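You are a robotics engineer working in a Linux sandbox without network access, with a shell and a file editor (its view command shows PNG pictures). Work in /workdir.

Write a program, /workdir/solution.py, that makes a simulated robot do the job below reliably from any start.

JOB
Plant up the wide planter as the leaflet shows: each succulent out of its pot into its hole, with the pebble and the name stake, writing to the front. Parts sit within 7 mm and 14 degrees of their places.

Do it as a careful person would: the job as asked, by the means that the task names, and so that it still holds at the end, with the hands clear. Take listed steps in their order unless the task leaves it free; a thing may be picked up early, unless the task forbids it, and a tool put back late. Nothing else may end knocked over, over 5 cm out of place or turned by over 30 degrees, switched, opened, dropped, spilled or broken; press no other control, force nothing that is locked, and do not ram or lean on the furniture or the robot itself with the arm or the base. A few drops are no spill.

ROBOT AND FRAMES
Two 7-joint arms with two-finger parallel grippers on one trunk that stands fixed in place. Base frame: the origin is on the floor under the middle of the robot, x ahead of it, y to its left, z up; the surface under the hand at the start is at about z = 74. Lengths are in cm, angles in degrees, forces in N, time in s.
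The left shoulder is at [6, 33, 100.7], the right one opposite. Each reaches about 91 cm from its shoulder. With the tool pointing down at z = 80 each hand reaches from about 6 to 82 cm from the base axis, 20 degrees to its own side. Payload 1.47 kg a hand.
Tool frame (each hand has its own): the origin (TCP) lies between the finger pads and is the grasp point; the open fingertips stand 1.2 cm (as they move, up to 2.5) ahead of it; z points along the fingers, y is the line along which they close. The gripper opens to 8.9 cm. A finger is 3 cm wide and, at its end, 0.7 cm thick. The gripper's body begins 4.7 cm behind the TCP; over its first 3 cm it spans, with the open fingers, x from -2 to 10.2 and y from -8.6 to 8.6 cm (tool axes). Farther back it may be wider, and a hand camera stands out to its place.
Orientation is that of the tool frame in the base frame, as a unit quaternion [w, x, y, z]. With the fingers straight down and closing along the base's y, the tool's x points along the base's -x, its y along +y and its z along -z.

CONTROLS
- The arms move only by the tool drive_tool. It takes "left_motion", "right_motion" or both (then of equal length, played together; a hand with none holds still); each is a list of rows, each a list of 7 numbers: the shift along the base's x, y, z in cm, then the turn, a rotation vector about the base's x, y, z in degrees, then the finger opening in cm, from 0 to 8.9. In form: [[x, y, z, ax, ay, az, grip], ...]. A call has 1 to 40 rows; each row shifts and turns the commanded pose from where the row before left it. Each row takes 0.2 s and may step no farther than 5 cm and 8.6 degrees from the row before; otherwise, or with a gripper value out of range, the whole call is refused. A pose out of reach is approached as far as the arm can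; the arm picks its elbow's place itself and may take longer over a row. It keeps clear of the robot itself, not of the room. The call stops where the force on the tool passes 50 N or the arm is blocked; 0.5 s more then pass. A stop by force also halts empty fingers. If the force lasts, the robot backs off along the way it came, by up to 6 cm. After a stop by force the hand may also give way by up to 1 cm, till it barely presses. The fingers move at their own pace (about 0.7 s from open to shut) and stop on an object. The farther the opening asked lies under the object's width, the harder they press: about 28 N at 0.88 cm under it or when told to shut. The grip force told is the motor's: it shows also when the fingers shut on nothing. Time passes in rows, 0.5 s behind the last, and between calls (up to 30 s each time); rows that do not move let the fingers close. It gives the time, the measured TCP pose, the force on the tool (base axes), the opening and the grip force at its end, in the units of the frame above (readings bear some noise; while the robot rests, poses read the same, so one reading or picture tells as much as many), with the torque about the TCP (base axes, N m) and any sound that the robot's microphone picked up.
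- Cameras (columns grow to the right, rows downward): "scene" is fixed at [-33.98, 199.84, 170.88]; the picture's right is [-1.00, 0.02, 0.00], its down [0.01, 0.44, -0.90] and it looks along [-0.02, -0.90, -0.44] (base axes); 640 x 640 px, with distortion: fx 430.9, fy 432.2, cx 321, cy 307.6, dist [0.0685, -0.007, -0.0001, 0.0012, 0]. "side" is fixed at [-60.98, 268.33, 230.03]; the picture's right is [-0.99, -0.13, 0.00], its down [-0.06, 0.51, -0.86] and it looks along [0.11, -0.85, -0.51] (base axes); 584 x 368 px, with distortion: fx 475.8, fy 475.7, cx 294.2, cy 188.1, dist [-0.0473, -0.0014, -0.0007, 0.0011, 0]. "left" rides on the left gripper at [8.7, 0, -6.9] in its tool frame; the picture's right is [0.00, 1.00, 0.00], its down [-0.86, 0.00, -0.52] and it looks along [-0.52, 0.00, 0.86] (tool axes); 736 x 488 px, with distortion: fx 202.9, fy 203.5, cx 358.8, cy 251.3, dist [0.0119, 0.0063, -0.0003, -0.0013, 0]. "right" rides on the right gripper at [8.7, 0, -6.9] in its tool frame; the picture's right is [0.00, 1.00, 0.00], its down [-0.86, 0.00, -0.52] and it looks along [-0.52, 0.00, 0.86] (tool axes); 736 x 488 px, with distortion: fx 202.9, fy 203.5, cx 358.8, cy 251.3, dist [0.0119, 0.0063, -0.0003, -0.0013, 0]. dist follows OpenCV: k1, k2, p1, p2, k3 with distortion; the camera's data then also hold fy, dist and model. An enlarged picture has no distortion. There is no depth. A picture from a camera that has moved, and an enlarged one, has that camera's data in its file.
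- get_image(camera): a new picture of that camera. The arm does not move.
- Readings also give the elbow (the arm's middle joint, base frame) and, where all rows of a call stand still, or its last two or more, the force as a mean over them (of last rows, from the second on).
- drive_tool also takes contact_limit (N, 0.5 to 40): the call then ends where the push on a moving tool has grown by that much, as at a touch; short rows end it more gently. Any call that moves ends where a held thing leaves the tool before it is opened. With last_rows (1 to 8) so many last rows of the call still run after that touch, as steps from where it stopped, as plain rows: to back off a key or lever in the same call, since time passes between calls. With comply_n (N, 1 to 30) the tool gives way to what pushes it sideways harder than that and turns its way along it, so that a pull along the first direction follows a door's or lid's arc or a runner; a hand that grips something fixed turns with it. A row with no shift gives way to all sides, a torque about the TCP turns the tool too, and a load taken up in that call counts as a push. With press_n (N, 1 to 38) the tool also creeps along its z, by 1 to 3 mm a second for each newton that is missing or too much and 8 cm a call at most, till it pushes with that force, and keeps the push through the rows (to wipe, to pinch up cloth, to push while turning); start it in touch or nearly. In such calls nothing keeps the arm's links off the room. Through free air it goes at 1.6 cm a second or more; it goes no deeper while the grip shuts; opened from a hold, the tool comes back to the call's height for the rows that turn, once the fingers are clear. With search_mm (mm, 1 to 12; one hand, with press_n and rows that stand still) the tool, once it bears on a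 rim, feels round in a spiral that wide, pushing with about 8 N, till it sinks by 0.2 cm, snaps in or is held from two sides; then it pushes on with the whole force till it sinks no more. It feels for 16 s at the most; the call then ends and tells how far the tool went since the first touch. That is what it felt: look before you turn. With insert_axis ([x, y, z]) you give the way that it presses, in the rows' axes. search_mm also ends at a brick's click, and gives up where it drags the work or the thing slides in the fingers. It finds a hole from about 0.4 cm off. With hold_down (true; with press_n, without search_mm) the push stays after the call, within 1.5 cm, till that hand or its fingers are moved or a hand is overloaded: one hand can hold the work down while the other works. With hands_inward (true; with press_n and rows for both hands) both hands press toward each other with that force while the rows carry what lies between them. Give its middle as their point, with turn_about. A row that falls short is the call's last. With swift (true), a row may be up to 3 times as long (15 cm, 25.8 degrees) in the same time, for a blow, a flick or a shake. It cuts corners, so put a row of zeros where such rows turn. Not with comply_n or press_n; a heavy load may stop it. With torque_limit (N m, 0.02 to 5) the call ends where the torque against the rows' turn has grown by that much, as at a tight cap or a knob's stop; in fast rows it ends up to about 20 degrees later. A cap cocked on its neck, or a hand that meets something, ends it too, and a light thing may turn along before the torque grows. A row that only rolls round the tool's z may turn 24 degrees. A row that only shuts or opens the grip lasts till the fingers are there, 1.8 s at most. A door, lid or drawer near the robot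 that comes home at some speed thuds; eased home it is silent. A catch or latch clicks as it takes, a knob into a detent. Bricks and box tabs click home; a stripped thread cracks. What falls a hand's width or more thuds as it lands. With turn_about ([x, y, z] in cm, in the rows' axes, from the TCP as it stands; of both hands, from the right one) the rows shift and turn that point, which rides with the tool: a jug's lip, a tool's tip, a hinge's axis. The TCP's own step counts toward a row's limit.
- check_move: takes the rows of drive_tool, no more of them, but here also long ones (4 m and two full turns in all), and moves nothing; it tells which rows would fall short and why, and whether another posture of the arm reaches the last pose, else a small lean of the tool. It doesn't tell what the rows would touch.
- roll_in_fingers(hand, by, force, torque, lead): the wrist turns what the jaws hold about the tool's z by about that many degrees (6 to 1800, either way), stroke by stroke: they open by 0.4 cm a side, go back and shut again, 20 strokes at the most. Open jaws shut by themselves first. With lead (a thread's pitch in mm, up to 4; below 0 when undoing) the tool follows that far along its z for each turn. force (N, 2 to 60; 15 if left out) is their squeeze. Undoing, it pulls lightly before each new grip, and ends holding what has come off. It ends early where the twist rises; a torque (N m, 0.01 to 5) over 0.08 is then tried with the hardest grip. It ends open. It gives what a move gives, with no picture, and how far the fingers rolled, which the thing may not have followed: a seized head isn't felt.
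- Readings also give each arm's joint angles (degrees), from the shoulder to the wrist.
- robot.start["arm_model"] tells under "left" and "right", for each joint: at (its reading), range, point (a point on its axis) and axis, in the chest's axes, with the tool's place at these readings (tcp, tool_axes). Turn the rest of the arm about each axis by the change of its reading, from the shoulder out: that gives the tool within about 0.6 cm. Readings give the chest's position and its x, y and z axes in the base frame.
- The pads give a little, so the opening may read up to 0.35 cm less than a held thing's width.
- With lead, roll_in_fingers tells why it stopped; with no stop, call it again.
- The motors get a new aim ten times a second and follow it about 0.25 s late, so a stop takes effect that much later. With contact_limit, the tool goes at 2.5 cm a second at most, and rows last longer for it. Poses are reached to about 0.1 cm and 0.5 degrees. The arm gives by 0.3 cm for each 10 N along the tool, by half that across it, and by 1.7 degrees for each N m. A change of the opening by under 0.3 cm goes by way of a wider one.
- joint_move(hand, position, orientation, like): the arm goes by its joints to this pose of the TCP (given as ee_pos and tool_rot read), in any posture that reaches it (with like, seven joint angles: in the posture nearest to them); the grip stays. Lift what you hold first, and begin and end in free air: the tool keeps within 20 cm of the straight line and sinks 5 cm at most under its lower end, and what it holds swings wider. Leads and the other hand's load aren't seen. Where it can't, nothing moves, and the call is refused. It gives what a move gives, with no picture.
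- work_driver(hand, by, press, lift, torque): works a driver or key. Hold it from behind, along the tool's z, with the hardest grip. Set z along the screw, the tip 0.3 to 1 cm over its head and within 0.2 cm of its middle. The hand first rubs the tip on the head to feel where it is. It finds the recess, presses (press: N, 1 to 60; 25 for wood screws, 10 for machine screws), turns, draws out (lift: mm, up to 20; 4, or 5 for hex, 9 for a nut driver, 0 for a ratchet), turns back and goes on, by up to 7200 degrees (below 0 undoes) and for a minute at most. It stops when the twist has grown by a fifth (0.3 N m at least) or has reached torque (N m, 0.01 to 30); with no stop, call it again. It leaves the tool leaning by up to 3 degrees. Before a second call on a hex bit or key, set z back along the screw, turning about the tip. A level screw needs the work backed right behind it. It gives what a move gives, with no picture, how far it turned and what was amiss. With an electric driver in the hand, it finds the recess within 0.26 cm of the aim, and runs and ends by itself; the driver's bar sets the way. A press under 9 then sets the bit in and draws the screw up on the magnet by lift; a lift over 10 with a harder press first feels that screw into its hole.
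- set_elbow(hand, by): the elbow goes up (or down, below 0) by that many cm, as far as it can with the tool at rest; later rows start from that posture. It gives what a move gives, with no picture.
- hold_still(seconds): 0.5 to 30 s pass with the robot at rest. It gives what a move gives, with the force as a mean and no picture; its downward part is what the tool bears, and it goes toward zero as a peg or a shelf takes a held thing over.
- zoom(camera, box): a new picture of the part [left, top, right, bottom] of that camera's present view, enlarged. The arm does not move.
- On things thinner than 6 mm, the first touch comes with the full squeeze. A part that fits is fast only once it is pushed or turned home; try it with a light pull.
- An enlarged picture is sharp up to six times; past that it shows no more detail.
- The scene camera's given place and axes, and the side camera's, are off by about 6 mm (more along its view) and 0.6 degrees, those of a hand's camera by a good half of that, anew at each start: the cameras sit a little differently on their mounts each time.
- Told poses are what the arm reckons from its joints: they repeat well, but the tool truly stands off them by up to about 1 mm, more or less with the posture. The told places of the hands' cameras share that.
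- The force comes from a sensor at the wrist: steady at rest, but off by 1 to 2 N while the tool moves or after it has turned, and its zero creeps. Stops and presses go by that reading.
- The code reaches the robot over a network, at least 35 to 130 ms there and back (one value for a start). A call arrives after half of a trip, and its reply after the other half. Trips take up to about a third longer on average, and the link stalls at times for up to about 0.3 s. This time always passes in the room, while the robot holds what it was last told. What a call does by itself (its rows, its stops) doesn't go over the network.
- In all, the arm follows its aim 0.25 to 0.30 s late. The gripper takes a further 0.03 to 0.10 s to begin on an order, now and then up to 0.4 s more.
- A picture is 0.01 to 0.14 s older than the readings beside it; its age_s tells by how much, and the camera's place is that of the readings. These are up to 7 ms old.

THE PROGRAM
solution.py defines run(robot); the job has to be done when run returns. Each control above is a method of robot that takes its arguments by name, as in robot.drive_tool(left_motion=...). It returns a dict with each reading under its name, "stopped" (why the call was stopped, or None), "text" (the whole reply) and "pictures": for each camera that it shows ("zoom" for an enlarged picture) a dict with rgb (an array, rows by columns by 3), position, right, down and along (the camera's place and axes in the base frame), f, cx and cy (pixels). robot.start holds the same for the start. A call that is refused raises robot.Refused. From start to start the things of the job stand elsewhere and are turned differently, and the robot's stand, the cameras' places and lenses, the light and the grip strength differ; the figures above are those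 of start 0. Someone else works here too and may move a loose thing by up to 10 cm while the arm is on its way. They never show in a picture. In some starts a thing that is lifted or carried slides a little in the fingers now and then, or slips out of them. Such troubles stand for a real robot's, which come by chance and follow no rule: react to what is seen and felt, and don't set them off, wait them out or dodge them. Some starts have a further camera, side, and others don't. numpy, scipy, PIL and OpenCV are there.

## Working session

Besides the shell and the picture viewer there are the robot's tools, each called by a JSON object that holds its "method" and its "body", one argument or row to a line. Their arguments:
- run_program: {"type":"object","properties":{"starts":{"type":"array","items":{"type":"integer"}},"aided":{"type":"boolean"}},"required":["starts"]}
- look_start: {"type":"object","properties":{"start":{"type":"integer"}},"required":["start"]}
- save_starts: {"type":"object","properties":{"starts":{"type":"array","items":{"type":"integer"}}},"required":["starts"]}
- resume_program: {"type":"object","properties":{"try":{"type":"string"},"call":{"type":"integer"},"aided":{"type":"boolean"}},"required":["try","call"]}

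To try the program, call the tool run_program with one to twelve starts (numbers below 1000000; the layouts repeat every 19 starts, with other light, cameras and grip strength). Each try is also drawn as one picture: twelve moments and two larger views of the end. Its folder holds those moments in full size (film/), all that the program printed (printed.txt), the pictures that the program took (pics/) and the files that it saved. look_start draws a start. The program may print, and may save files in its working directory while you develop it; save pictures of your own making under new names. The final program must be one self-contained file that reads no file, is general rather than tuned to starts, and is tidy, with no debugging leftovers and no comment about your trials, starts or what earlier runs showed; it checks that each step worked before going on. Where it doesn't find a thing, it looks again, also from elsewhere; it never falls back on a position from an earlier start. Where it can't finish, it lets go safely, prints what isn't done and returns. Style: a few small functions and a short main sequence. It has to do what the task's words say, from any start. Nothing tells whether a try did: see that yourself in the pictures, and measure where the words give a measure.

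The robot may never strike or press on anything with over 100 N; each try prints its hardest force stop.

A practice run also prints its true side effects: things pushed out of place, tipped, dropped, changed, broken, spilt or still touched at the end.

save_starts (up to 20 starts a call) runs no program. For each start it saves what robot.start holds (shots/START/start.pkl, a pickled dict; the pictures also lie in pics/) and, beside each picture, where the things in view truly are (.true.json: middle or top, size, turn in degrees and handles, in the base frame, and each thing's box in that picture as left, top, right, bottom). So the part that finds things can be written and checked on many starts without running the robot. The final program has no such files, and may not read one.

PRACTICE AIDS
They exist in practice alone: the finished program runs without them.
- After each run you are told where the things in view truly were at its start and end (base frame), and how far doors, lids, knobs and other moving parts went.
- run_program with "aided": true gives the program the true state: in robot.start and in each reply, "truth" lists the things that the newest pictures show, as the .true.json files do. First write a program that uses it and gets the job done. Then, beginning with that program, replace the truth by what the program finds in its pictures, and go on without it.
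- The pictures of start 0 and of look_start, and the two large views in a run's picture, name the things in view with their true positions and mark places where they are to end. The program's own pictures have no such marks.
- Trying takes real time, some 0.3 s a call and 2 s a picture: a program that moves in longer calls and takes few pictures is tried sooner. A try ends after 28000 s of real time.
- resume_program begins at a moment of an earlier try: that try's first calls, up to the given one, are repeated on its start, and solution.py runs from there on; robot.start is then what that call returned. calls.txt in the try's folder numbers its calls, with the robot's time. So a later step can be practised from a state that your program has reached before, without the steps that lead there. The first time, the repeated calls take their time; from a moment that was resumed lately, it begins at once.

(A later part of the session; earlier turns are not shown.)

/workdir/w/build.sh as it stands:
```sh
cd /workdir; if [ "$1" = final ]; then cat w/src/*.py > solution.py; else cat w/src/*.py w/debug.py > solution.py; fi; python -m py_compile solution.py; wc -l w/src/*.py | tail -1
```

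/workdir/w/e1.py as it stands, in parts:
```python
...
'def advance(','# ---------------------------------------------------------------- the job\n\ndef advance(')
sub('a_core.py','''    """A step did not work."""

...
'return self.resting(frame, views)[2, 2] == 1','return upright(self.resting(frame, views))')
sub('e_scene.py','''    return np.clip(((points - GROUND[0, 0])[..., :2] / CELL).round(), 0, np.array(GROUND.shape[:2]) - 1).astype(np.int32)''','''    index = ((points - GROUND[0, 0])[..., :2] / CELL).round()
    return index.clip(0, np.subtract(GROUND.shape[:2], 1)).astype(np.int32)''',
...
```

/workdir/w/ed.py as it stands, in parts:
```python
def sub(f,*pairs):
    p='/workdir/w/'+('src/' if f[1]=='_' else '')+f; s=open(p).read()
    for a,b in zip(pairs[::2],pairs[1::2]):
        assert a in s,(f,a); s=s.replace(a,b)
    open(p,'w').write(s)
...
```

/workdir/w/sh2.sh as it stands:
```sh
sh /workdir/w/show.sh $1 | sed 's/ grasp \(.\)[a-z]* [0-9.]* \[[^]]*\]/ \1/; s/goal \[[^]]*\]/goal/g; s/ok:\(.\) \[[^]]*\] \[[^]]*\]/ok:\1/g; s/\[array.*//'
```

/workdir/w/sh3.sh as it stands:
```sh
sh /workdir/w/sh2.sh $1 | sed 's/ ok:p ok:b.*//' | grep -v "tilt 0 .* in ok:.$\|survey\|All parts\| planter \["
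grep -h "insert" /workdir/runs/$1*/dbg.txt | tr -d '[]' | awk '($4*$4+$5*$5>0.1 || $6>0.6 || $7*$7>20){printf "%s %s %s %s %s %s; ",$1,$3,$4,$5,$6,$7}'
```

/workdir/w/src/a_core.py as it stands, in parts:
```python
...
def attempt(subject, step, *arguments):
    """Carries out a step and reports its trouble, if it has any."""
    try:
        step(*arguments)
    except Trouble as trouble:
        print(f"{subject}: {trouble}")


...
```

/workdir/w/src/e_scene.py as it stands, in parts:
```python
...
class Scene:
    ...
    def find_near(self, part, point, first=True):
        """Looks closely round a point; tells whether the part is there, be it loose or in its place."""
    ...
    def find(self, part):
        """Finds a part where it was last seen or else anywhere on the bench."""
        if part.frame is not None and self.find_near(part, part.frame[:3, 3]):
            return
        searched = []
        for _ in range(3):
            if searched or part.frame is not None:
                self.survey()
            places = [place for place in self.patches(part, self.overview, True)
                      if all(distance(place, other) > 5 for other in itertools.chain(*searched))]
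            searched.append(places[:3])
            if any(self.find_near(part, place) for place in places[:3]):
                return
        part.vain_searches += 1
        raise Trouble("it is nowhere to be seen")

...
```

```bash
cd /workdir; cp -r w/src w/src_bak_064; diff <(cat w/src/*.py w/debug.py) solution.py && echo same; for s in 276 278 279 280 281 282 284 285 286; do sh w/sh3.sh 064_start$s; echo; done 2>&1 | cut -c1-220
```

```text
same
runs/064_start276
 .7 2.0 2.058 writing .0506
 2.0 2.058 NAME S [55.46 -44.55 83.31] tilt 3 1.8 r [.04] cov .75 59 gripped 4.4 weight .1  goal [1.11] in writing .0428 ok:n
44 True 0.03 -0.01 -0.3 -16; 68 True 0.06 0.02 0.71 0; 
runs/064_start278
 .0 2.5 2.558 writing .0537
 2.5 2.558 NAME S [65.69 -39.2 83.39] tilt 3 1.8 r [2.26] cov .62 59 gripped 4.4 weight .1  goal [1.88] in writing .0398 ok:n
 5.2 5.2 5.2 5.274 COPPER [69.98 39.49 80.66] tilt 0 1.8 l [.08] cov .57 75 gripped 5.04 weight .5 
75 stop drive_tool None [69.88, 39.54, 91.12] : the held thing left the tool 
75 PRINT coppertone sedum: it left the fingers
 9.1 9.1 9.1 8.8 7.2 7.2 7.2 7.183 COPPER [75.37 34.84 78.31] tilt 66 1.8
83 COPPER [75.37 34.84 78.31] tilt 66 1.8 l [.06] cov .67 84 gripped 4.2 weight .5 low goal [8.97]
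60 True 0.03 -0.01 0.62 0; 
runs/064_start279
 8.2 8.2 8.2 8.218 PURPLE [55.14 54.8 76.46] tilt 85 1.8 l [.42] cov .60 19 gripped 5.04 weight .3 low goal [4.76] in ok:p
 .1 1.7 1.7 1.758 writing .0055
 1.7 1.758 NAME S [55.35 -29.41 83.31] tilt 3 1.8 r [1.75] cov .68 59 gripped 4.4 weight .6  goal [1.38] in writing .0170 ok:n
 9.5 9.5 9.5 9.082 PINK E [40.55 -31.84 77] tilt 80 1.8 r [4.42] cov .73 83 gripped 4.72 weight -.3 low goal [5.74]
 6.0 6.0 6.0 5.987 PINK E [35.03 -7.36 80.7] tilt 0 1.8 l [0] cov .82 88 gripped .0
88 PRINT pink echeveria: the fingers did not get hold of it
 5.2 5.2 5.2 5.2 5.7 5.7 5.7 5.696 PINK E [36.56 -16.04 80.48] tilt 0 1.8
96 PINK E [36.56 -16.04 80.48] tilt 0 1.8 l [0] cov .81 97 gripped 5.2 weight .7  goal [2.27] insert False [-.02 .14 4.9]
101 held 13.6 [34.86 7.8 84.91] tilt 9 slid [-.16 .25 .19] [5 7 -1] 5.08 goal [2.06] in ok:p
98 False -0.02 0.14 4.9 -16; 
runs/064_start280
 5.1 5.1 5.1 5.218 PURPLE [69.1 32.88 80.62] tilt 0 1.8 l [.02] cov .68 19 gripped .0
19 PRINT purple aeonium: the fingers did not get hold of it
 5.2 5.2 5.2 5.223 PURPLE [66.66 38.23 80.38] tilt 0 1.8 l [0] cov .72 24 gripped 4.99 weight .6  goal [3.42]
 5.6 5.6 5.6 5.636 BLUE C [58.42 -24.73 80.49] tilt 0 1.8 r [.34] cov .68 37 gripped 4.22 weight .6  goal [4.66]
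 .1 2.3 2.373 writing .0553
 2.3 2.373 NAME S [66.34 -43.98 83.35] tilt 4 1.8 r [1.3] cov .70 74 gripped 4.42 weight .0  goal [1.55] in writing .0318 ok:n

runs/064_start281
 5.4 5.4 5.4 5.426 BLUE C [72.32 -36.29 80.52] tilt 0 1.8 r [.08] cov .68 27 gripped 4.36 weight .8  goal [3.72]
 10.5 10.5 10.5 9.855 GOLDEN [51.82 -18.78 76.58] tilt 85 1.8 l [1.49] cov .68 56 gripped 4.32 weight .8 low goal [2.91] insert False [.01 .23 4.85]
60 held 12.4 [46.8 7.96 84.61] tilt 51 slid [.33 .15 -.08] [-3 2 11] 4.32 goal [2.93] in ok:g
 .3 2.5 2.567 writing .0619
 2.5 2.567 NAME S [65.44 -29.44 83.32] tilt 3 1.8 r [3.23] cov .86 68 gripped 4.39 weight .2  goal [4.67] in writing .0274 ok:n
57 False 0.01 0.23 4.85 -16; 
runs/064_start282
 -.1 1.7 1.758 writing .0254
 1.7 1.758 NAME S [59.95 -33.61 83.4] tilt 3 1.8 r [1.64] cov .91 59 gripped 4.4 weight .0  goal [1.57] in writing .0396 ok:n
 8.3 8.3 8.3 7.982 PINK E [45.57 -43.67 76.67] tilt 83 1.8 r [1.41] cov .70 83 gripped 4.93 weight .5 low goal [5.11] in ok:p

runs/064_start284
 .4 1.4 1.458 writing .0241
 1.4 1.458 NAME S [55.38 -44.41 83.36] tilt 3 1.8 r [.04] cov .78 59 gripped 4.39 weight .2  goal [1.17] in writing .0332 ok:n
 -inf -inf -inf -inf -inf -inf66 RIVER not at [25.5 -8.5 82] 1.8

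runs/064_start285
 .3 2.0 2.058 writing .0484
 2.0 2.058 NAME S [55.45 -44.44 83.46] tilt 3 1.8 r [.04] cov .88 59 gripped 4.4 weight .2  goal [1.37] in writing .0419 ok:n
 9.0 9.0 9.0 8.582 PINK E [41.11 -40.61 76.73] tilt 82 1.8 r [3.63] cov .77 83 gripped 5.08 weight .7 low goal [5.73]

runs/064_start286
 10.1 10.1 10.1 10.042 DWARF [41.09 17.48 76.21] tilt 88 1.8 r [3.62] cov .79 43 gripped 3.89 weight .9 low goal [1.21]
43 REFUSED joint_move it found no way there; nothing moved in ok:d
 .5 1.2 1.2 1.258 writing .0532
 1.2 1.258 NAME S [55.36 -34.43 83.37] tilt 5 1.8 r [.56] cov .35 59 gripped 4.39 weight .4  goal [1.6] in writing .0281 ok:n
 -inf -inf -inf -inf -inf -inf66 RIVER not at [74.5 -8 79] 1.8
 -inf -inf -inf -inf -inf70 RIVER not at [74.5 23.5 84] 1.8
74 RIVER not at [27 -5.5 84] 1.8
 1.9 1.9 1.9 1.984 RIVER [54.9 -27.95 76.11] tilt 0 1.8 r [.28] cov .89 85 gripped .0
85 PRINT river pebble: the fingers did not get hold of it
 5.3 5.3 5.3 5.397 COPPER [71.14 30.45 80.71] tilt 0 1.8 l [.11] cov .58 98 gripped 4.32 weight .7 
98 stop drive_tool None [71.14, 30.48, 92.46] : the held thing left the tool 
98 PRINT coppertone sedum: it left the fingers
 8.9 9.1 -inf 9.1 9.1 8.5 7.7 7.7 7.7 7.5106 COPPER [73.58 19.41 76.8] tilt 84 1.8
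106 COPPER [73.58 19.41 76.8] tilt 84 1.8 l [20.6] gripped .0
106 dragged 
 7.0 7.0 7.0 6.8124 COPPER [71.79 28.8 76.59] tilt 84 1.8 l [1.46] cov .66 125 gripped 4.79 weight .9 low goal [10.78]
 7.5 7.5 7.5 7.5129 COPPER [32.99 4.56 76.36] tilt 86 1.8 l [2.01] cov .60 130 gripped 4.97 weight .2 low goal [2.47] in ok:c
 8.2 8.2 8.2 8.0137 PINK E [41.98 -31.56 76.9] tilt 80 1.8 r [3.79] cov .70 138 gripped 4.9 weight -.6 low
141 held 19.0 [31.95 -7.16 83.83] tilt 54 slid [.98 -.45 .19] [4 3 -4] 4.39 goal [4.67] in ok:p
131 True 0.07 0.03 0.67 0; 
```

View /workdir/runs/064_start283/film.png

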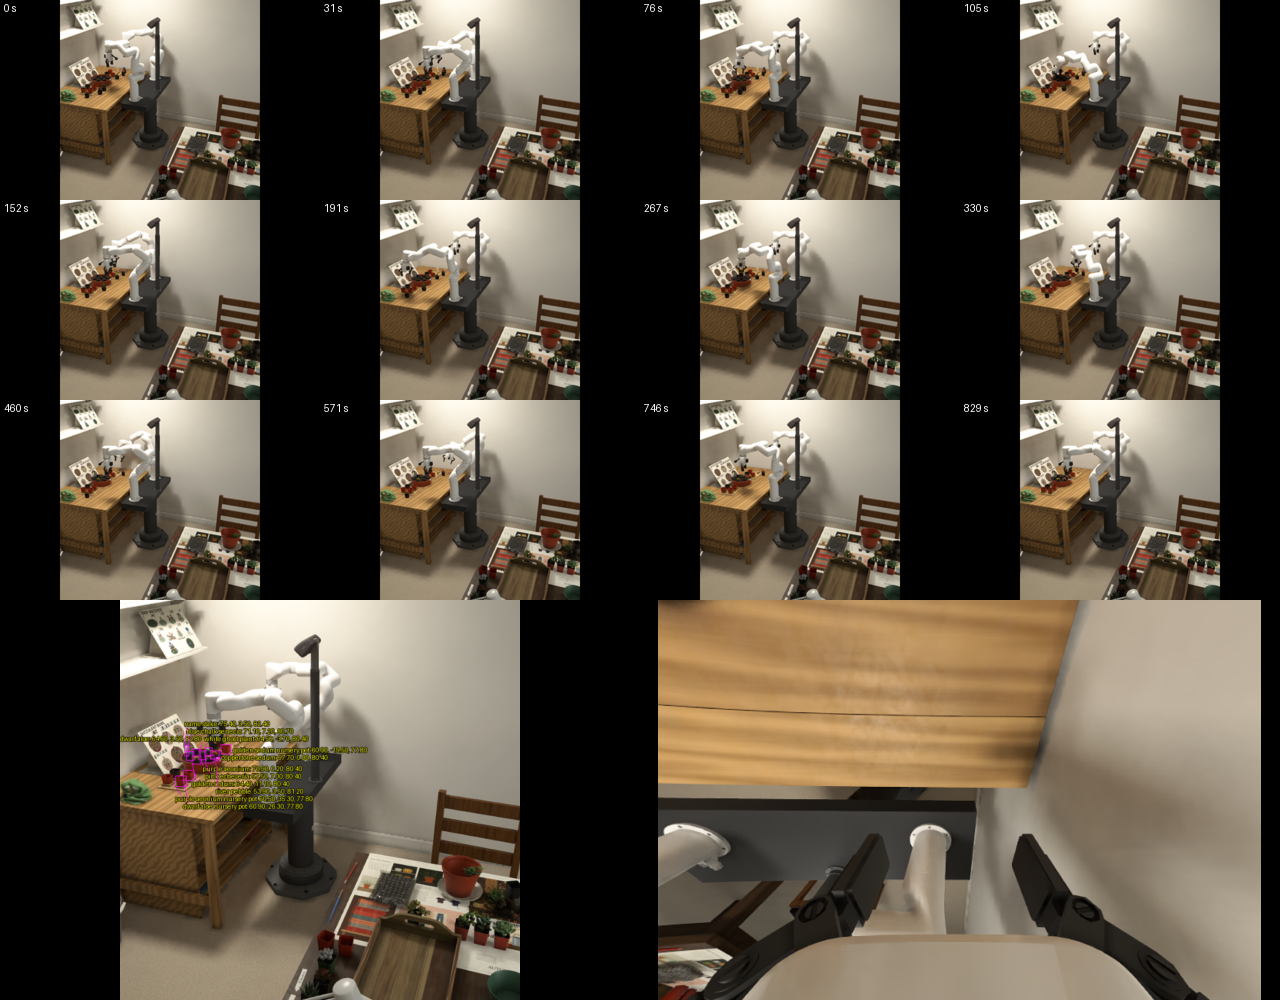

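```bash
cd /workdir/w; cat ed.py; python - <<'E'
from ed import *
sub('a_core.py', '''    """Carries out a step and reports its trouble, if it has any."""
    try:
        step(*arguments)
    except Trouble as trouble:
''', '''    """Carries out a step and reports its trouble, if it has any; pictures that allow no fit count as such."""
    try:
        step(*arguments)
    except (Trouble, ValueError, IndexError, cv2.error) as trouble:
''')
sub('e_scene.py', '''            searched.append(places[:3])
            if any(self.find_near(part, place) for place in places[:3]):
''', '''            searched.append(places[:3 + 2 * part.vain_searches])
            if any(self.find_near(part, place) for place in searched[-1]):
''')
E
cd /workdir; sh w/build.sh final; awk 'length>120' solution.py; grep -n -i "debug\|dbg\|pickle\|open(\|truth\|start [0-9]\|trial" solution.py; python -m pyflakes solution.py 2>&1 | head; diff -r w/src w/src_bak_064
```

```text
def sub(f,*pairs):
    p='/workdir/w/'+('src/' if f[1]=='_' else '')+f; s=open(p).read()
    for a,b in zip(pairs[::2],pairs[1::2]):
        assert a in s,(f,a); s=s.replace(a,b)
    open(p,'w').write(s)
def cut(f,a,b,new):
    p='/workdir/w/'+('src/' if f[1]=='_' else '')+f; s=open(p).read(); i=s.index(a); j=s.index(b,i) if b else len(s); open(p,'w').write(s[:i]+new+s[j:])
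 1314 total
346:    def in_the_open(self, tool):
360:        self.draw_back(self.in_the_open(self.tool))
361:        dip = max(self.too_low(self.tool_at(joints)) for joints in self.sweep(self.route(self.in_the_open(goal))))
364:        if not (all(self.swing_to(tool) for tool in self.route(raised(self.in_the_open(goal), dip)))
python3.13: No module named pyflakes
diff -r w/src/a_core.py w/src_bak_064/a_core.py
25c25
<     """Carries out a step and reports its trouble, if it has any; pictures that allow no fit count as such."""
---
>     """Carries out a step and reports its trouble, if it has any."""
28c28
<     except (Trouble, ValueError, IndexError, cv2.error) as trouble:
---
>     except Trouble as trouble:
diff -r w/src/e_scene.py w/src_bak_064/e_scene.py
165,166c165,166
<             searched.append(places[:3 + 2 * part.vain_searches])
<             if any(self.find_near(part, place) for place in searched[-1]):
---
>             searched.append(places[:3])
>             if any(self.find_near(part, place) for place in places[:3]):
```

{"method": "run_program", "body": {
  "starts": [287,288,289,290,291,292,293,294,295,296,297,298]
}}

```text
start 287: the program ran to its end; ended at 940 s after 528 calls; force stops 0; side effects: none; picture: runs/065_start287/film.png
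truly, at the start (base frame, cm): white ghost plant middle [64.0, 35.7, 79.4], turned -90.0 degrees; coppertone sedum middle [73.1, 32.9, 78.2], turned 146.0 degrees; purple aeonium middle [54.5, 46.6, 76.3], turned 98.0 degrees; dwarf aloe middle [47.9, 32.4, 78.6], turned -160.0 degrees; pink echeveria middle [48.2, -36.8, 78.2], turned -105.0 degrees; blue chalk senecio middle [47.8, -28.0, 78.5], turned 93.0 degrees; golden sedum middle [66.2, -36.1, 79.1], turned 41.0 degrees; name stake middle [55.2, -34.5, 79.7], turned -90.0 degrees; river pebble middle [55.0, -28.0, 76.0], turned -90.0 degrees; dwarf aloe nursery pot middle [55.0, 26.5, 77.8], turned -90.0 degrees; purple aeonium nursery pot middle [55.0, 35.5, 77.8], turned -90.0 degrees; wide planter middle [59.5, 3.5, 77.9], turned -90.0 degrees; coppertone sedum nursery pot middle [64.0, 26.5, 77.8], turned -90.0 degrees; four-pot board middle [59.5, 31.0, 75.1], turned -90.0 degrees; white ghost plant nursery pot middle [64.0, 35.5, 77.8], turned -90.0 degrees; golden sedum nursery pot middle [55.0, -19.5, 77.8], turned -90.0 degrees
truly, at the end (base frame, cm): white ghost plant middle [59.3, -3.7, 80.4], turned 0.0 degrees; coppertone sedum middle [52.8, -0.2, 80.4], turned 179.0 degrees; purple aeonium middle [66.2, 0.1, 80.4], turned -83.0 degrees; dwarf aloe middle [59.7, 3.3, 80.8], turned 180.0 degrees; pink echeveria middle [52.6, 7.1, 80.4], turned 2.0 degrees; blue chalk senecio middle [66.1, 7.3, 80.7], turned 88.0 degrees; golden sedum middle [59.4, 10.7, 80.4], turned 90.0 degrees; name stake middle [69.9, 3.6, 82.4], turned -90.0 degrees; river pebble middle [48.9, 3.5, 81.2], turned -90.0 degrees; purple aeonium nursery pot middle [55.0, 35.5, 77.8], turned -90.0 degrees; dwarf aloe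 nursery pot middle [55.1, 26.6, 77.8], turned -90.0 degrees; golden sedum nursery pot middle [55.0, -19.5, 77.8], turned -90.0 degrees; four-pot board middle [59.5, 31.0, 75.1], turned -90.0 degrees; white ghost plant nursery pot middle [64.1, 35.5, 77.8], turned -90.0 degrees; three-pot board middle [59.5, -26.5, 75.7], turned -90.0 degrees; blue chalk senecio nursery pot middle [64.0, -28.5, 77.8], turned -90.0 degrees
dwarf aloe: it left the fingers
All parts are in place.

start 288: the program ran to its end; ended at 638 s after 372 calls; force stops 0; side effects: none; picture: runs/065_start288/film.png
truly, at the start (base frame, cm): white ghost plant middle [64.5, 41.4, 79.4], turned -94.0 degrees; coppertone sedum middle [70.8, 27.7, 78.2], turned 47.0 degrees; purple aeonium middle [45.1, 38.7, 78.2], turned -23.0 degrees; dwarf aloe middle [54.9, 32.8, 79.8], turned -94.0 degrees; pink echeveria middle [45.5, -26.5, 78.2], turned -127.0 degrees; blue chalk senecio middle [60.9, -36.3, 78.5], turned 134.0 degrees; golden sedum middle [50.0, -35.4, 78.2], turned -144.0 degrees; name stake middle [55.9, -30.2, 79.7], turned -89.0 degrees; river pebble middle [55.5, -23.7, 76.0], turned -89.0 degrees; golden sedum nursery pot middle [55.3, -15.2, 77.8], turned -89.0 degrees; three-pot board middle [59.9, -22.1, 75.7], turned -89.0 degrees; purple aeonium nursery pot middle [55.5, 41.8, 77.8], turned -94.0 degrees; blue chalk senecio nursery pot middle [64.5, -24.0, 77.8], turned -89.0 degrees; pink echeveria nursery pot middle [64.3, -15.0, 77.8], turned -89.0 degrees; dwarf aloe nursery pot middle [54.9, 32.8, 77.8], turned -94.0 degrees; white ghost plant nursery pot middle [64.5, 41.2, 77.8], turned -94.0 degrees
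truly, at the end (base frame, cm): white ghost plant middle [59.2, 1.1, 80.4], turned 2.0 degrees; coppertone sedum middle [52.7, 4.9, 80.4], turned 89.0 degrees; purple aeonium middle [65.8, 4.8, 80.4], turned -1.0 degrees; dwarf aloe middle [59.4, 8.3, 80.8], turned 0.0 degrees; pink echeveria middle [53.2, 12.0, 80.4], turned -178.0 degrees; blue chalk senecio middle [66.0, 11.9, 80.7], turned -85.0 degrees; golden sedum middle [59.3, 16.0, 80.4], turned -88.0 degrees; name stake middle [69.9, 8.6, 82.4], turned -90.0 degrees; river pebble middle [48.9, 8.5, 81.2], turned 2.0 degrees; purple aeonium nursery pot middle [55.5, 41.8, 77.8], turned -94.0 degrees; dwarf aloe nursery pot middle [54.9, 32.8, 77.8], turned -94.0 degrees; four-pot board middle [59.7, 37.0, 75.1], turned -94.0 degrees; coppertone sedum nursery pot middle [63.9, 32.2, 77.8], turned -94.0 degrees; white ghost plant nursery pot middle [64.5, 41.2, 77.8], turned -93.0 degrees; golden sedum nursery pot middle [55.3, -15.2, 77.8], turned -89.0 degrees; three-pot board middle [59.9, -22.1, 75.7], turned -89.0 degrees
All parts are in place.

start 289: the program ran to its end; ended at 639 s after 371 calls; force stops 0; side effects: none; picture: runs/065_start289/film.png
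truly, at the start (base frame, cm): white ghost plant middle [69.0, 30.7, 79.4], turned -90.0 degrees; coppertone sedum middle [57.5, 39.5, 78.2], turned -40.0 degrees; purple aeonium middle [51.2, 25.5, 78.2], turned -8.0 degrees; dwarf aloe middle [75.6, 21.3, 78.6], turned 80.0 degrees; pink echeveria middle [69.2, -24.3, 79.4], turned -90.0 degrees; blue chalk senecio middle [52.9, -28.6, 78.5], turned 20.0 degrees; golden sedum middle [78.2, -30.6, 78.2], turned 89.0 degrees; name stake middle [60.2, -39.5, 79.7], turned -90.0 degrees; river pebble middle [60.0, -33.0, 76.0], turned -90.0 degrees; dwarf aloe nursery pot middle [60.0, 21.5, 77.8], turned -90.0 degrees; purple aeonium nursery pot middle [60.0, 30.5, 77.8], turned -90.0 degrees; coppertone sedum nursery pot middle [69.0, 21.5, 77.8], turned -90.0 degrees; wide planter middle [64.5, -1.5, 77.9], turned -90.0 degrees; four-pot board middle [64.5, 26.0, 75.1], turned -90.0 degrees; white ghost plant nursery pot middle [69.0, 30.5, 77.8], turned -90.0 degrees
truly, at the end (base frame, cm): white ghost plant middle [64.5, -8.9, 80.4], turned -178.0 degrees; coppertone sedum middle [57.8, -5.1, 80.4], turned -2.0 degrees; purple aeonium middle [71.3, -5.2, 80.4], turned 180.0 degrees; dwarf aloe middle [64.7, -1.8, 80.8], turned 90.0 degrees; pink echeveria middle [57.8, 2.1, 80.4], turned 0.0 degrees; blue chalk senecio middle [71.4, 2.0, 80.7], turned -1.0 degrees; golden sedum middle [64.6, 5.7, 80.4], turned 91.0 degrees; name stake middle [75.0, -1.6, 82.4], turned -90.0 degrees; river pebble middle [53.8, -1.4, 81.2], turned -2.0 degrees; purple aeonium nursery pot middle [60.0, 30.5, 77.8], turned -90.0 degrees; golden sedum nursery pot middle [60.0, -24.5, 77.8], turned -90.0 degrees; dwarf aloe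 nursery pot middle [60.0, 21.5, 77.8], turned -90.0 degrees; three-pot board middle [64.5, -31.5, 75.7], turned -90.0 degrees
purple aeonium: it left the fingers
All parts are in place.

start 290: the program ran to its end; ended at 782 s after 425 calls; force stops 0; side effects: none; picture: runs/065_start290/film.png
truly, at the start (base frame, cm): white ghost plant middle [63.8, 41.4, 79.4], turned -88.0 degrees; coppertone sedum middle [45.2, 35.2, 78.2], turned -56.0 degrees; purple aeonium middle [71.3, 40.3, 78.2], turned 112.0 degrees; dwarf aloe middle [49.9, 22.5, 76.2], turned -107.0 degrees; pink echeveria middle [44.5, -36.7, 76.2], turned 30.0 degrees; blue chalk senecio middle [61.3, -37.0, 78.5], turned -104.0 degrees; golden sedum middle [55.6, -7.5, 78.6], turned 98.0 degrees; name stake middle [55.2, -29.5, 79.7], turned -90.0 degrees; river pebble middle [55.9, -24.4, 76.0], turned 167.0 degrees; dwarf aloe nursery pot middle [55.3, 31.9, 77.8], turned -88.0 degrees; golden sedum nursery pot middle [55.0, -14.5, 77.8], turned -90.0 degrees; purple aeonium nursery pot middle [54.9, 40.9, 77.8], turned -88.0 degrees; coppertone sedum nursery pot middle [64.2, 32.2, 77.8], turned -88.0 degrees; pink echeveria nursery pot middle [64.0, -14.5, 77.8], turned -90.0 degrees; three-pot board middle [59.5, -21.5, 75.7], turned -90.0 degrees; four-pot board middle [59.6, 36.5, 75.1], turned -88.0 degrees
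truly, at the end (base frame, cm): white ghost plant middle [59.4, 1.3, 80.4], turned 3.0 degrees; coppertone sedum middle [52.8, 5.0, 80.4], turned 1.0 degrees; purple aeonium middle [65.8, 4.6, 80.4], turned 89.0 degrees; dwarf aloe middle [59.5, 8.3, 80.8], turned 0.0 degrees; pink echeveria middle [53.2, 11.8, 80.4], turned 178.0 degrees; blue chalk senecio middle [66.1, 12.2, 80.7], turned -1.0 degrees; golden sedum middle [59.5, 15.9, 80.4], turned -91.0 degrees; name stake middle [70.4, 8.6, 82.4], turned -90.0 degrees; river pebble middle [48.8, 8.5, 81.2], turned 79.0 degrees; purple aeonium nursery pot middle [54.9, 40.9, 77.8], turned -88.0 degrees; dwarf aloe nursery pot middle [55.3, 31.9, 77.8], turned -88.0 degrees; four-pot board middle [59.6, 36.5, 75.1], turned -88.0 degrees; white ghost plant nursery pot middle [63.9, 41.2, 77.8], turned -88.0 degrees; coppertone sedum nursery pot middle [64.2, 32.2, 77.8], turned -88.0 degrees; golden sedum nursery pot middle [55.0, -14.5, 77.8], turned -90.0 degrees; three-pot board middle [59.5, -21.5, 75.7], turned -90.0 degrees
pink echeveria: it left the fingers
All parts are in place.

start 291: the program ran to its end; ended at 698 s after 396 calls; force stops 0; side effects: none; picture: runs/065_start291/film.png
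truly, at the start (base frame, cm): white ghost plant middle [72.6, 40.7, 79.4], turned -88.0 degrees; coppertone sedum middle [73.2, 31.6, 79.4], turned -88.0 degrees; purple aeonium middle [51.8, 42.9, 76.2], turned -2.0 degrees; dwarf aloe middle [82.5, 35.6, 78.6], turned 179.0 degrees; pink echeveria middle [55.7, -14.8, 78.2], turned -67.0 degrees; blue chalk senecio middle [57.3, -31.4, 78.5], turned 113.0 degrees; golden sedum middle [63.3, -38.4, 78.2], turned 84.0 degrees; name stake middle [66.4, -30.2, 79.7], turned -89.0 degrees; river pebble middle [66.1, -23.7, 76.0], turned -89.0 degrees; golden sedum nursery pot middle [66.0, -15.2, 77.8], turned -89.0 degrees; three-pot board middle [70.6, -22.1, 75.7], turned -89.0 degrees; pink echeveria nursery pot middle [75.0, -15.1, 77.8], turned -89.0 degrees; blue chalk senecio nursery pot middle [75.1, -24.1, 77.8], turned -89.0 degrees; purple aeonium nursery pot middle [63.6, 40.2, 77.8], turned -88.0 degrees
truly, at the end (base frame, cm): white ghost plant middle [69.4, 1.2, 80.4], turned -92.0 degrees; coppertone sedum middle [63.0, 4.9, 80.4], turned -90.0 degrees; purple aeonium middle [76.4, 4.8, 80.4], turned -179.0 degrees; dwarf aloe middle [69.4, 8.4, 80.8], turned 180.0 degrees; pink echeveria middle [62.7, 12.1, 80.4], turned -2.0 degrees; blue chalk senecio middle [76.2, 12.2, 80.7], turned 92.0 degrees; golden sedum middle [69.6, 16.0, 80.4], turned -179.0 degrees; name stake middle [80.0, 8.5, 82.4], turned -90.0 degrees; river pebble middle [58.9, 8.5, 81.2], turned -175.0 degrees; purple aeonium nursery pot middle [63.6, 40.2, 77.8], turned -88.0 degrees; dwarf aloe nursery pot middle [64.0, 31.2, 77.8], turned -88.0 degrees
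All parts are in place.

start 292: the program ran to its end; ended at 599 s after 340 calls; force stops 0; side effects: none; picture: runs/065_start292/film.png
truly, at the start (base frame, cm): white ghost plant middle [64.0, 35.7, 79.4], turned -90.0 degrees; coppertone sedum middle [73.9, 29.9, 78.2], turned -120.0 degrees; purple aeonium middle [46.8, 30.7, 78.2], turned 54.0 degrees; dwarf aloe middle [52.9, 19.2, 78.9], turned -12.0 degrees; pink echeveria middle [47.6, -21.8, 78.2], turned -85.0 degrees; blue chalk senecio middle [46.0, -31.8, 78.5], turned 48.0 degrees; golden sedum middle [71.6, -30.9, 78.2], turned -37.0 degrees; name stake middle [55.2, -34.5, 79.7], turned -90.0 degrees; river pebble middle [55.0, -28.0, 76.0], turned -90.0 degrees; golden sedum nursery pot middle [55.0, -19.5, 77.8], turned -90.0 degrees; dwarf aloe nursery pot middle [55.0, 26.5, 77.8], turned -90.0 degrees; wide planter middle [59.5, 3.5, 77.9], turned -90.0 degrees; purple aeonium nursery pot middle [55.0, 35.5, 77.8], turned -90.0 degrees; three-pot board middle [59.5, -26.5, 75.7], turned -90.0 degrees; pink echeveria nursery pot middle [64.0, -19.5, 77.8], turned -90.0 degrees; coppertone sedum nursery pot middle [64.0, 26.5, 77.8], turned -90.0 degrees
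truly, at the end (base frame, cm): white ghost plant middle [59.1, -3.9, 80.4], turned 0.0 degrees; coppertone sedum middle [53.0, -0.2, 80.4], turned -90.0 degrees; purple aeonium middle [65.9, -0.4, 80.4], turned 89.0 degrees; dwarf aloe middle [59.4, 3.3, 80.8], turned 87.0 degrees; pink echeveria middle [53.0, 7.4, 80.4], turned -91.0 degrees; blue chalk senecio middle [65.8, 7.1, 80.7], turned -179.0 degrees; golden sedum middle [59.3, 10.6, 80.4], turned 2.0 degrees; name stake middle [70.0, 3.6, 82.4], turned -90.0 degrees; river pebble middle [48.9, 3.4, 81.2], turned 179.0 degrees; purple aeonium nursery pot middle [55.0, 35.5, 77.8], turned -90.0 degrees; dwarf aloe nursery pot middle [55.0, 26.5, 77.8], turned -90.0 degrees; golden sedum nursery pot middle [55.0, -19.5, 77.8], turned -90.0 degrees; four-pot board middle [59.5, 31.0, 75.1], turned -90.0 degrees; white ghost plant nursery pot middle [64.0, 35.5, 77.8], turned -90.0 degrees; three-pot board middle [59.5, -26.5, 75.7], turned -90.0 degrees; blue chalk senecio nursery pot middle [64.0, -28.5, 77.8], turned -90.0 degrees
All parts are in place.

start 293: the program ran to its end; ended at 750 s after 421 calls; force stops 0; side effects: none; picture: runs/065_start293/film.png
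truly, at the start (base frame, cm): white ghost plant middle [69.9, 26.7, 79.4], turned -95.0 degrees; coppertone sedum middle [71.6, 10.4, 78.2], turned -100.0 degrees; purple aeonium middle [54.3, 33.2, 78.2], turned -82.0 degrees; dwarf aloe middle [46.5, 13.4, 76.1], turned -70.0 degrees; pink echeveria middle [77.4, -42.6, 78.2], turned 82.0 degrees; blue chalk senecio middle [69.3, -54.1, 76.2], turned -161.0 degrees; golden sedum middle [48.3, -32.0, 76.2], turned 74.0 degrees; name stake middle [60.2, -44.5, 79.7], turned -90.0 degrees; river pebble middle [60.0, -38.0, 76.0], turned -90.0 degrees; dwarf aloe nursery pot middle [60.2, 18.3, 77.8], turned -95.0 degrees; purple aeonium nursery pot middle [60.9, 27.3, 77.8], turned -95.0 degrees; coppertone sedum nursery pot middle [69.1, 17.6, 77.8], turned -95.0 degrees; four-pot board middle [65.0, 22.4, 75.1], turned -95.0 degrees; white ghost plant nursery pot middle [69.9, 26.5, 77.8], turned -95.0 degrees; wide planter middle [64.5, -6.5, 77.9], turned -90.0 degrees
truly, at the end (base frame, cm): white ghost plant middle [64.5, -13.7, 80.4], turned 180.0 degrees; coppertone sedum middle [58.2, -10.4, 80.4], turned 179.0 degrees; purple aeonium middle [71.3, -9.8, 80.4], turned -87.0 degrees; dwarf aloe middle [64.3, -6.4, 80.8], turned 89.0 degrees; pink echeveria middle [57.6, -3.0, 80.4], turned 89.0 degrees; blue chalk senecio middle [70.8, -2.7, 80.7], turned -90.0 degrees; golden sedum middle [64.6, 1.0, 80.4], turned -92.0 degrees; name stake middle [75.4, -6.4, 82.4], turned -90.0 degrees; river pebble middle [53.9, -6.4, 81.2], turned -90.0 degrees; golden sedum nursery pot middle [60.0, -29.5, 77.8], turned -90.0 degrees; purple aeonium nursery pot middle [60.9, 27.3, 77.8], turned -95.0 degrees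; three-pot board middle [64.5, -36.5, 75.7], turned -90.0 degrees; dwarf aloe nursery pot middle [60.2, 18.3, 77.8], turned -95.0 degrees
golden sedum: the fingers met something
All parts are in place.

start 294: the program ran to its end; ended at 716 s after 409 calls; force stops 0; side effects: none; picture: runs/065_start294/film.png
truly, at the start (base frame, cm): white ghost plant middle [74.0, 20.7, 79.4], turned -90.0 degrees; coppertone sedum middle [82.3, 22.8, 78.2], turned 51.0 degrees; purple aeonium middle [56.6, 20.1, 78.2], turned -156.0 degrees; dwarf aloe middle [62.1, 28.1, 78.6], turned 42.0 degrees; pink echeveria middle [53.0, -44.4, 76.3], turned 85.0 degrees; blue chalk senecio middle [67.8, -59.0, 78.5], turned -83.0 degrees; golden sedum middle [54.7, -51.4, 76.1], turned -7.0 degrees; name stake middle [65.2, -49.5, 79.7], turned -90.0 degrees; river pebble middle [65.0, -43.0, 76.0], turned -90.0 degrees; golden sedum nursery pot middle [65.0, -34.5, 77.8], turned -90.0 degrees; three-pot board middle [69.5, -41.5, 75.7], turned -90.0 degrees; blue chalk senecio nursery pot middle [74.0, -43.5, 77.8], turned -90.0 degrees; pink echeveria nursery pot middle [74.0, -34.5, 77.8], turned -90.0 degrees; dwarf aloe nursery pot middle [65.0, 11.5, 77.8], turned -90.0 degrees; purple aeonium nursery pot middle [65.0, 20.5, 77.8], turned -90.0 degrees; wide planter middle [69.5, -11.5, 77.9], turned -90.0 degrees
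truly, at the end (base frame, cm): white ghost plant middle [69.2, -18.7, 80.4], turned 2.0 degrees; coppertone sedum middle [62.5, -15.1, 80.4], turned 89.0 degrees; purple aeonium middle [76.3, -15.3, 80.4], turned -180.0 degrees; dwarf aloe middle [69.3, -11.7, 80.8], turned 90.0 degrees; pink echeveria middle [63.1, -7.8, 80.4], turned -90.0 degrees; blue chalk senecio middle [76.3, -8.0, 80.7], turned 1.0 degrees; golden sedum middle [69.6, -4.1, 80.4], turned -178.0 degrees; name stake middle [80.4, -11.5, 82.4], turned -90.0 degrees; river pebble middle [58.9, -11.5, 81.2], turned -89.0 degrees; golden sedum nursery pot middle [65.0, -34.5, 77.8], turned -90.0 degrees
purple aeonium: the fingers met something
All parts are in place.

start 295: the program ran to its end; ended at 713 s after 411 calls; force stops 0; side effects: none; picture: runs/065_start295/film.png
truly, at the start (base frame, cm): white ghost plant middle [64.9, 25.0, 79.4], turned -92.0 degrees; coppertone sedum middle [64.9, 15.9, 79.4], turned -92.0 degrees; purple aeonium middle [48.4, 17.4, 78.2], turned -16.0 degrees; dwarf aloe middle [58.7, 34.4, 78.6], turned -141.0 degrees; pink echeveria middle [45.9, -35.2, 78.2], turned -86.0 degrees; blue chalk senecio middle [72.4, -42.5, 78.5], turned 167.0 degrees; golden sedum middle [54.6, -52.7, 78.2], turned -24.0 degrees; name stake middle [55.2, -44.5, 79.7], turned -90.0 degrees; river pebble middle [55.0, -38.0, 76.0], turned -90.0 degrees; dwarf aloe nursery pot middle [55.7, 16.1, 77.8], turned -92.0 degrees; purple aeonium nursery pot middle [55.9, 25.1, 77.8], turned -92.0 degrees; wide planter middle [59.5, -6.5, 77.9], turned -90.0 degrees; coppertone sedum nursery pot middle [64.7, 15.8, 77.8], turned -92.0 degrees; four-pot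 board middle [60.3, 20.5, 75.1], turned -92.0 degrees; white ghost plant nursery pot middle [64.9, 24.8, 77.8], turned -92.0 degrees; golden sedum nursery pot middle [55.0, -29.5, 77.8], turned -90.0 degrees
truly, at the end (base frame, cm): white ghost plant middle [59.5, -13.8, 80.4], turned 3.0 degrees; coppertone sedum middle [52.9, -9.9, 80.4], turned 1.0 degrees; purple aeonium middle [66.1, -10.0, 80.4], turned 0.0 degrees; dwarf aloe middle [59.6, -6.6, 80.8], turned 0.0 degrees; pink echeveria middle [52.6, -2.7, 80.4], turned -1.0 degrees; blue chalk senecio middle [65.8, -2.7, 80.7], turned -90.0 degrees; golden sedum middle [59.8, 0.7, 80.4], turned 179.0 degrees; name stake middle [70.3, -6.5, 82.4], turned -89.0 degrees; river pebble middle [48.9, -6.5, 81.2], turned -1.0 degrees; golden sedum nursery pot middle [55.0, -29.5, 77.8], turned -90.0 degrees; purple aeonium nursery pot middle [55.9, 25.1, 77.8], turned -92.0 degrees; three-pot board middle [59.5, -36.5, 75.7], turned -90.0 degrees; blue chalk senecio nursery pot middle [64.0, -38.5, 77.8], turned -90.0 degrees; dwarf aloe nursery pot middle [55.7, 16.1, 77.8], turned -92.0 degrees; pink echeveria nursery pot middle [64.0, -29.5, 77.8], turned -90.0 degrees; white ghost plant nursery pot middle [65.0, 24.8, 77.8], turned -92.0 degrees
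dwarf aloe: it left the fingers
golden sedum: the fingers met something
All parts are in place.

start 296: the program ran to its end; ended at 932 s after 526 calls; force stops 0; side effects: none; picture: runs/065_start296/film.png
truly, at the start (base frame, cm): white ghost plant middle [69.0, 25.1, 79.4], turned -91.0 degrees; coppertone sedum middle [69.1, 16.0, 79.4], turned -91.0 degrees; purple aeonium middle [64.5, 35.3, 78.2], turned 170.0 degrees; dwarf aloe middle [60.0, 9.3, 79.0], turned -73.0 degrees; pink echeveria middle [51.0, -32.1, 78.2], turned -109.0 degrees; blue chalk senecio middle [50.1, -40.9, 78.5], turned 7.0 degrees; golden sedum middle [60.6, -22.4, 78.6], turned 1.0 degrees; name stake middle [60.2, -44.5, 79.7], turned -90.0 degrees; river pebble middle [58.6, -36.4, 76.0], turned 96.0 degrees; dwarf aloe nursery pot middle [59.9, 16.1, 77.8], turned -91.0 degrees; purple aeonium nursery pot middle [60.0, 25.1, 77.8], turned -91.0 degrees; golden sedum nursery pot middle [60.0, -29.5, 77.8], turned -90.0 degrees; coppertone sedum nursery pot middle [68.8, 16.0, 77.8], turned -91.0 degrees; four-pot board middle [64.4, 20.5, 75.1], turned -91.0 degrees; wide planter middle [64.5, -6.5, 77.9], turned -90.0 degrees; white ghost plant nursery pot middle [69.0, 25.0, 77.8], turned -91.0 degrees
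truly, at the end (base frame, cm): white ghost plant middle [64.6, -13.6, 80.4], turned -179.0 degrees; coppertone sedum middle [58.1, -9.9, 80.4], turned -94.0 degrees; purple aeonium middle [70.9, -10.2, 80.4], turned 90.0 degrees; dwarf aloe middle [64.5, -6.2, 80.8], turned 2.0 degrees; pink echeveria middle [58.0, -2.7, 80.4], turned -1.0 degrees; blue chalk senecio middle [70.9, -2.5, 80.7], turned 179.0 degrees; golden sedum middle [64.8, 0.8, 80.4], turned 92.0 degrees; name stake middle [75.1, -6.4, 82.4], turned -90.0 degrees; river pebble middle [53.9, -6.3, 81.2], turned -172.0 degrees; golden sedum nursery pot middle [60.0, -29.5, 77.8], turned -90.0 degrees; purple aeonium nursery pot middle [60.0, 25.1, 77.8], turned -91.0 degrees; three-pot board middle [64.5, -36.5, 75.7], turned -90.0 degrees
blue chalk senecio: it left the fingers
golden sedum: it left the fingers
golden sedum: the fingers met something
All parts are in place.

start 297: the program ran to its end; ended at 566 s after 338 calls; force stops 0; side effects: none; picture: runs/065_start297/film.png
truly, at the start (base frame, cm): white ghost plant middle [74.0, 30.7, 79.4], turned -90.0 degrees; coppertone sedum middle [69.9, 39.8, 78.2], turned 0.0 degrees; purple aeonium middle [56.4, 24.9, 78.2], turned 122.0 degrees; dwarf aloe middle [65.0, 21.5, 79.8], turned -90.0 degrees; pink echeveria middle [65.0, -48.1, 78.2], turned -165.0 degrees; blue chalk senecio middle [78.6, -40.2, 79.4], turned 116.0 degrees; golden sedum middle [56.5, -30.6, 78.2], turned 167.0 degrees; name stake middle [65.5, -39.3, 79.7], turned -90.0 degrees; river pebble middle [65.3, -32.8, 76.0], turned -90.0 degrees; dwarf aloe nursery pot middle [65.0, 21.5, 77.8], turned -90.0 degrees; golden sedum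 nursery pot middle [65.4, -24.3, 77.8], turned -90.0 degrees; wide planter middle [69.5, -1.5, 77.9], turned -90.0 degrees; purple aeonium nursery pot middle [65.0, 30.5, 77.8], turned -90.0 degrees
truly, at the end (base frame, cm): white ghost plant middle [69.5, -8.8, 80.4], turned -89.0 degrees; coppertone sedum middle [63.1, -5.1, 80.4], turned -89.0 degrees; purple aeonium middle [76.0, -5.3, 80.4], turned 90.0 degrees; dwarf aloe middle [69.6, -1.4, 80.8], turned 180.0 degrees; pink echeveria middle [63.0, 2.1, 80.4], turned -180.0 degrees; blue chalk senecio middle [75.9, 2.2, 80.7], turned -178.0 degrees; golden sedum middle [69.6, 5.8, 80.4], turned 91.0 degrees; name stake middle [80.4, -1.4, 82.4], turned -90.0 degrees; river pebble middle [58.9, -1.6, 81.2], turned 0.0 degrees; purple aeonium nursery pot middle [65.0, 30.5, 77.8], turned -90.0 degrees
All parts are in place.

start 298: the program ran to its end; ended at 667 s after 374 calls; force stops 0; side effects: none; picture: runs/065_start298/film.png
truly, at the start (base frame, cm): white ghost plant middle [63.9, 40.8, 79.4], turned -90.0 degrees; coppertone sedum middle [71.0, 35.4, 78.2], turned 165.0 degrees; purple aeonium middle [55.1, 52.1, 76.3], turned 172.0 degrees; dwarf aloe middle [46.9, 35.7, 78.6], turned 129.0 degrees; pink echeveria middle [43.0, -32.5, 76.3], turned 80.0 degrees; blue chalk senecio middle [61.9, -37.1, 78.5], turned -56.0 degrees; golden sedum middle [46.7, -14.0, 78.2], turned 78.0 degrees; name stake middle [55.2, -29.5, 79.7], turned -90.0 degrees; river pebble middle [53.1, -24.5, 76.0], turned 174.0 degrees; golden sedum nursery pot middle [55.0, -14.5, 77.8], turned -90.0 degrees; pink echeveria nursery pot middle [64.0, -14.5, 77.8], turned -90.0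 degrees; wide planter middle [59.5, 8.5, 77.9], turned -90.0 degrees; three-pot board middle [59.5, -21.5, 75.7], turned -90.0 degrees; dwarf aloe nursery pot middle [54.9, 31.7, 77.8], turned -90.0 degrees; blue chalk senecio nursery pot middle [64.0, -23.5, 77.8], turned -90.0 degrees
truly, at the end (base frame, cm): white ghost plant middle [59.1, 1.1, 80.4], turned 1.0 degrees; coppertone sedum middle [52.7, 4.8, 80.4], turned 91.0 degrees; purple aeonium middle [65.9, 4.6, 80.4], turned 85.0 degrees; dwarf aloe middle [59.3, 8.4, 80.8], turned 90.0 degrees; pink echeveria middle [52.9, 12.2, 80.4], turned -90.0 degrees; blue chalk senecio middle [66.1, 12.0, 80.7], turned 91.0 degrees; golden sedum middle [59.3, 15.7, 80.4], turned 1.0 degrees; name stake middle [69.9, 8.4, 82.4], turned -90.0 degrees; river pebble middle [48.8, 8.5, 81.2], turned -96.0 degrees; purple aeonium nursery pot middle [54.9, 40.7, 77.8], turned -90.0 degrees; dwarf aloe nursery pot middle [54.9, 31.7, 77.8], turned -90.0 degrees; four-pot board middle [59.4, 36.2, 75.1], turned -90.0 degrees; white ghost plant nursery pot middle [63.9, 40.7, 77.8], turned -90.0 degrees; coppertone sedum nursery pot middle [63.9, 31.7, 77.8], turned -90.0 degrees; golden sedum nursery pot middle [55.0, -14.5, 77.8], turned -90.0 degrees; three-pot board middle [59.5, -21.5, 75.7], turned -90.0 degrees
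All parts are in place.
```

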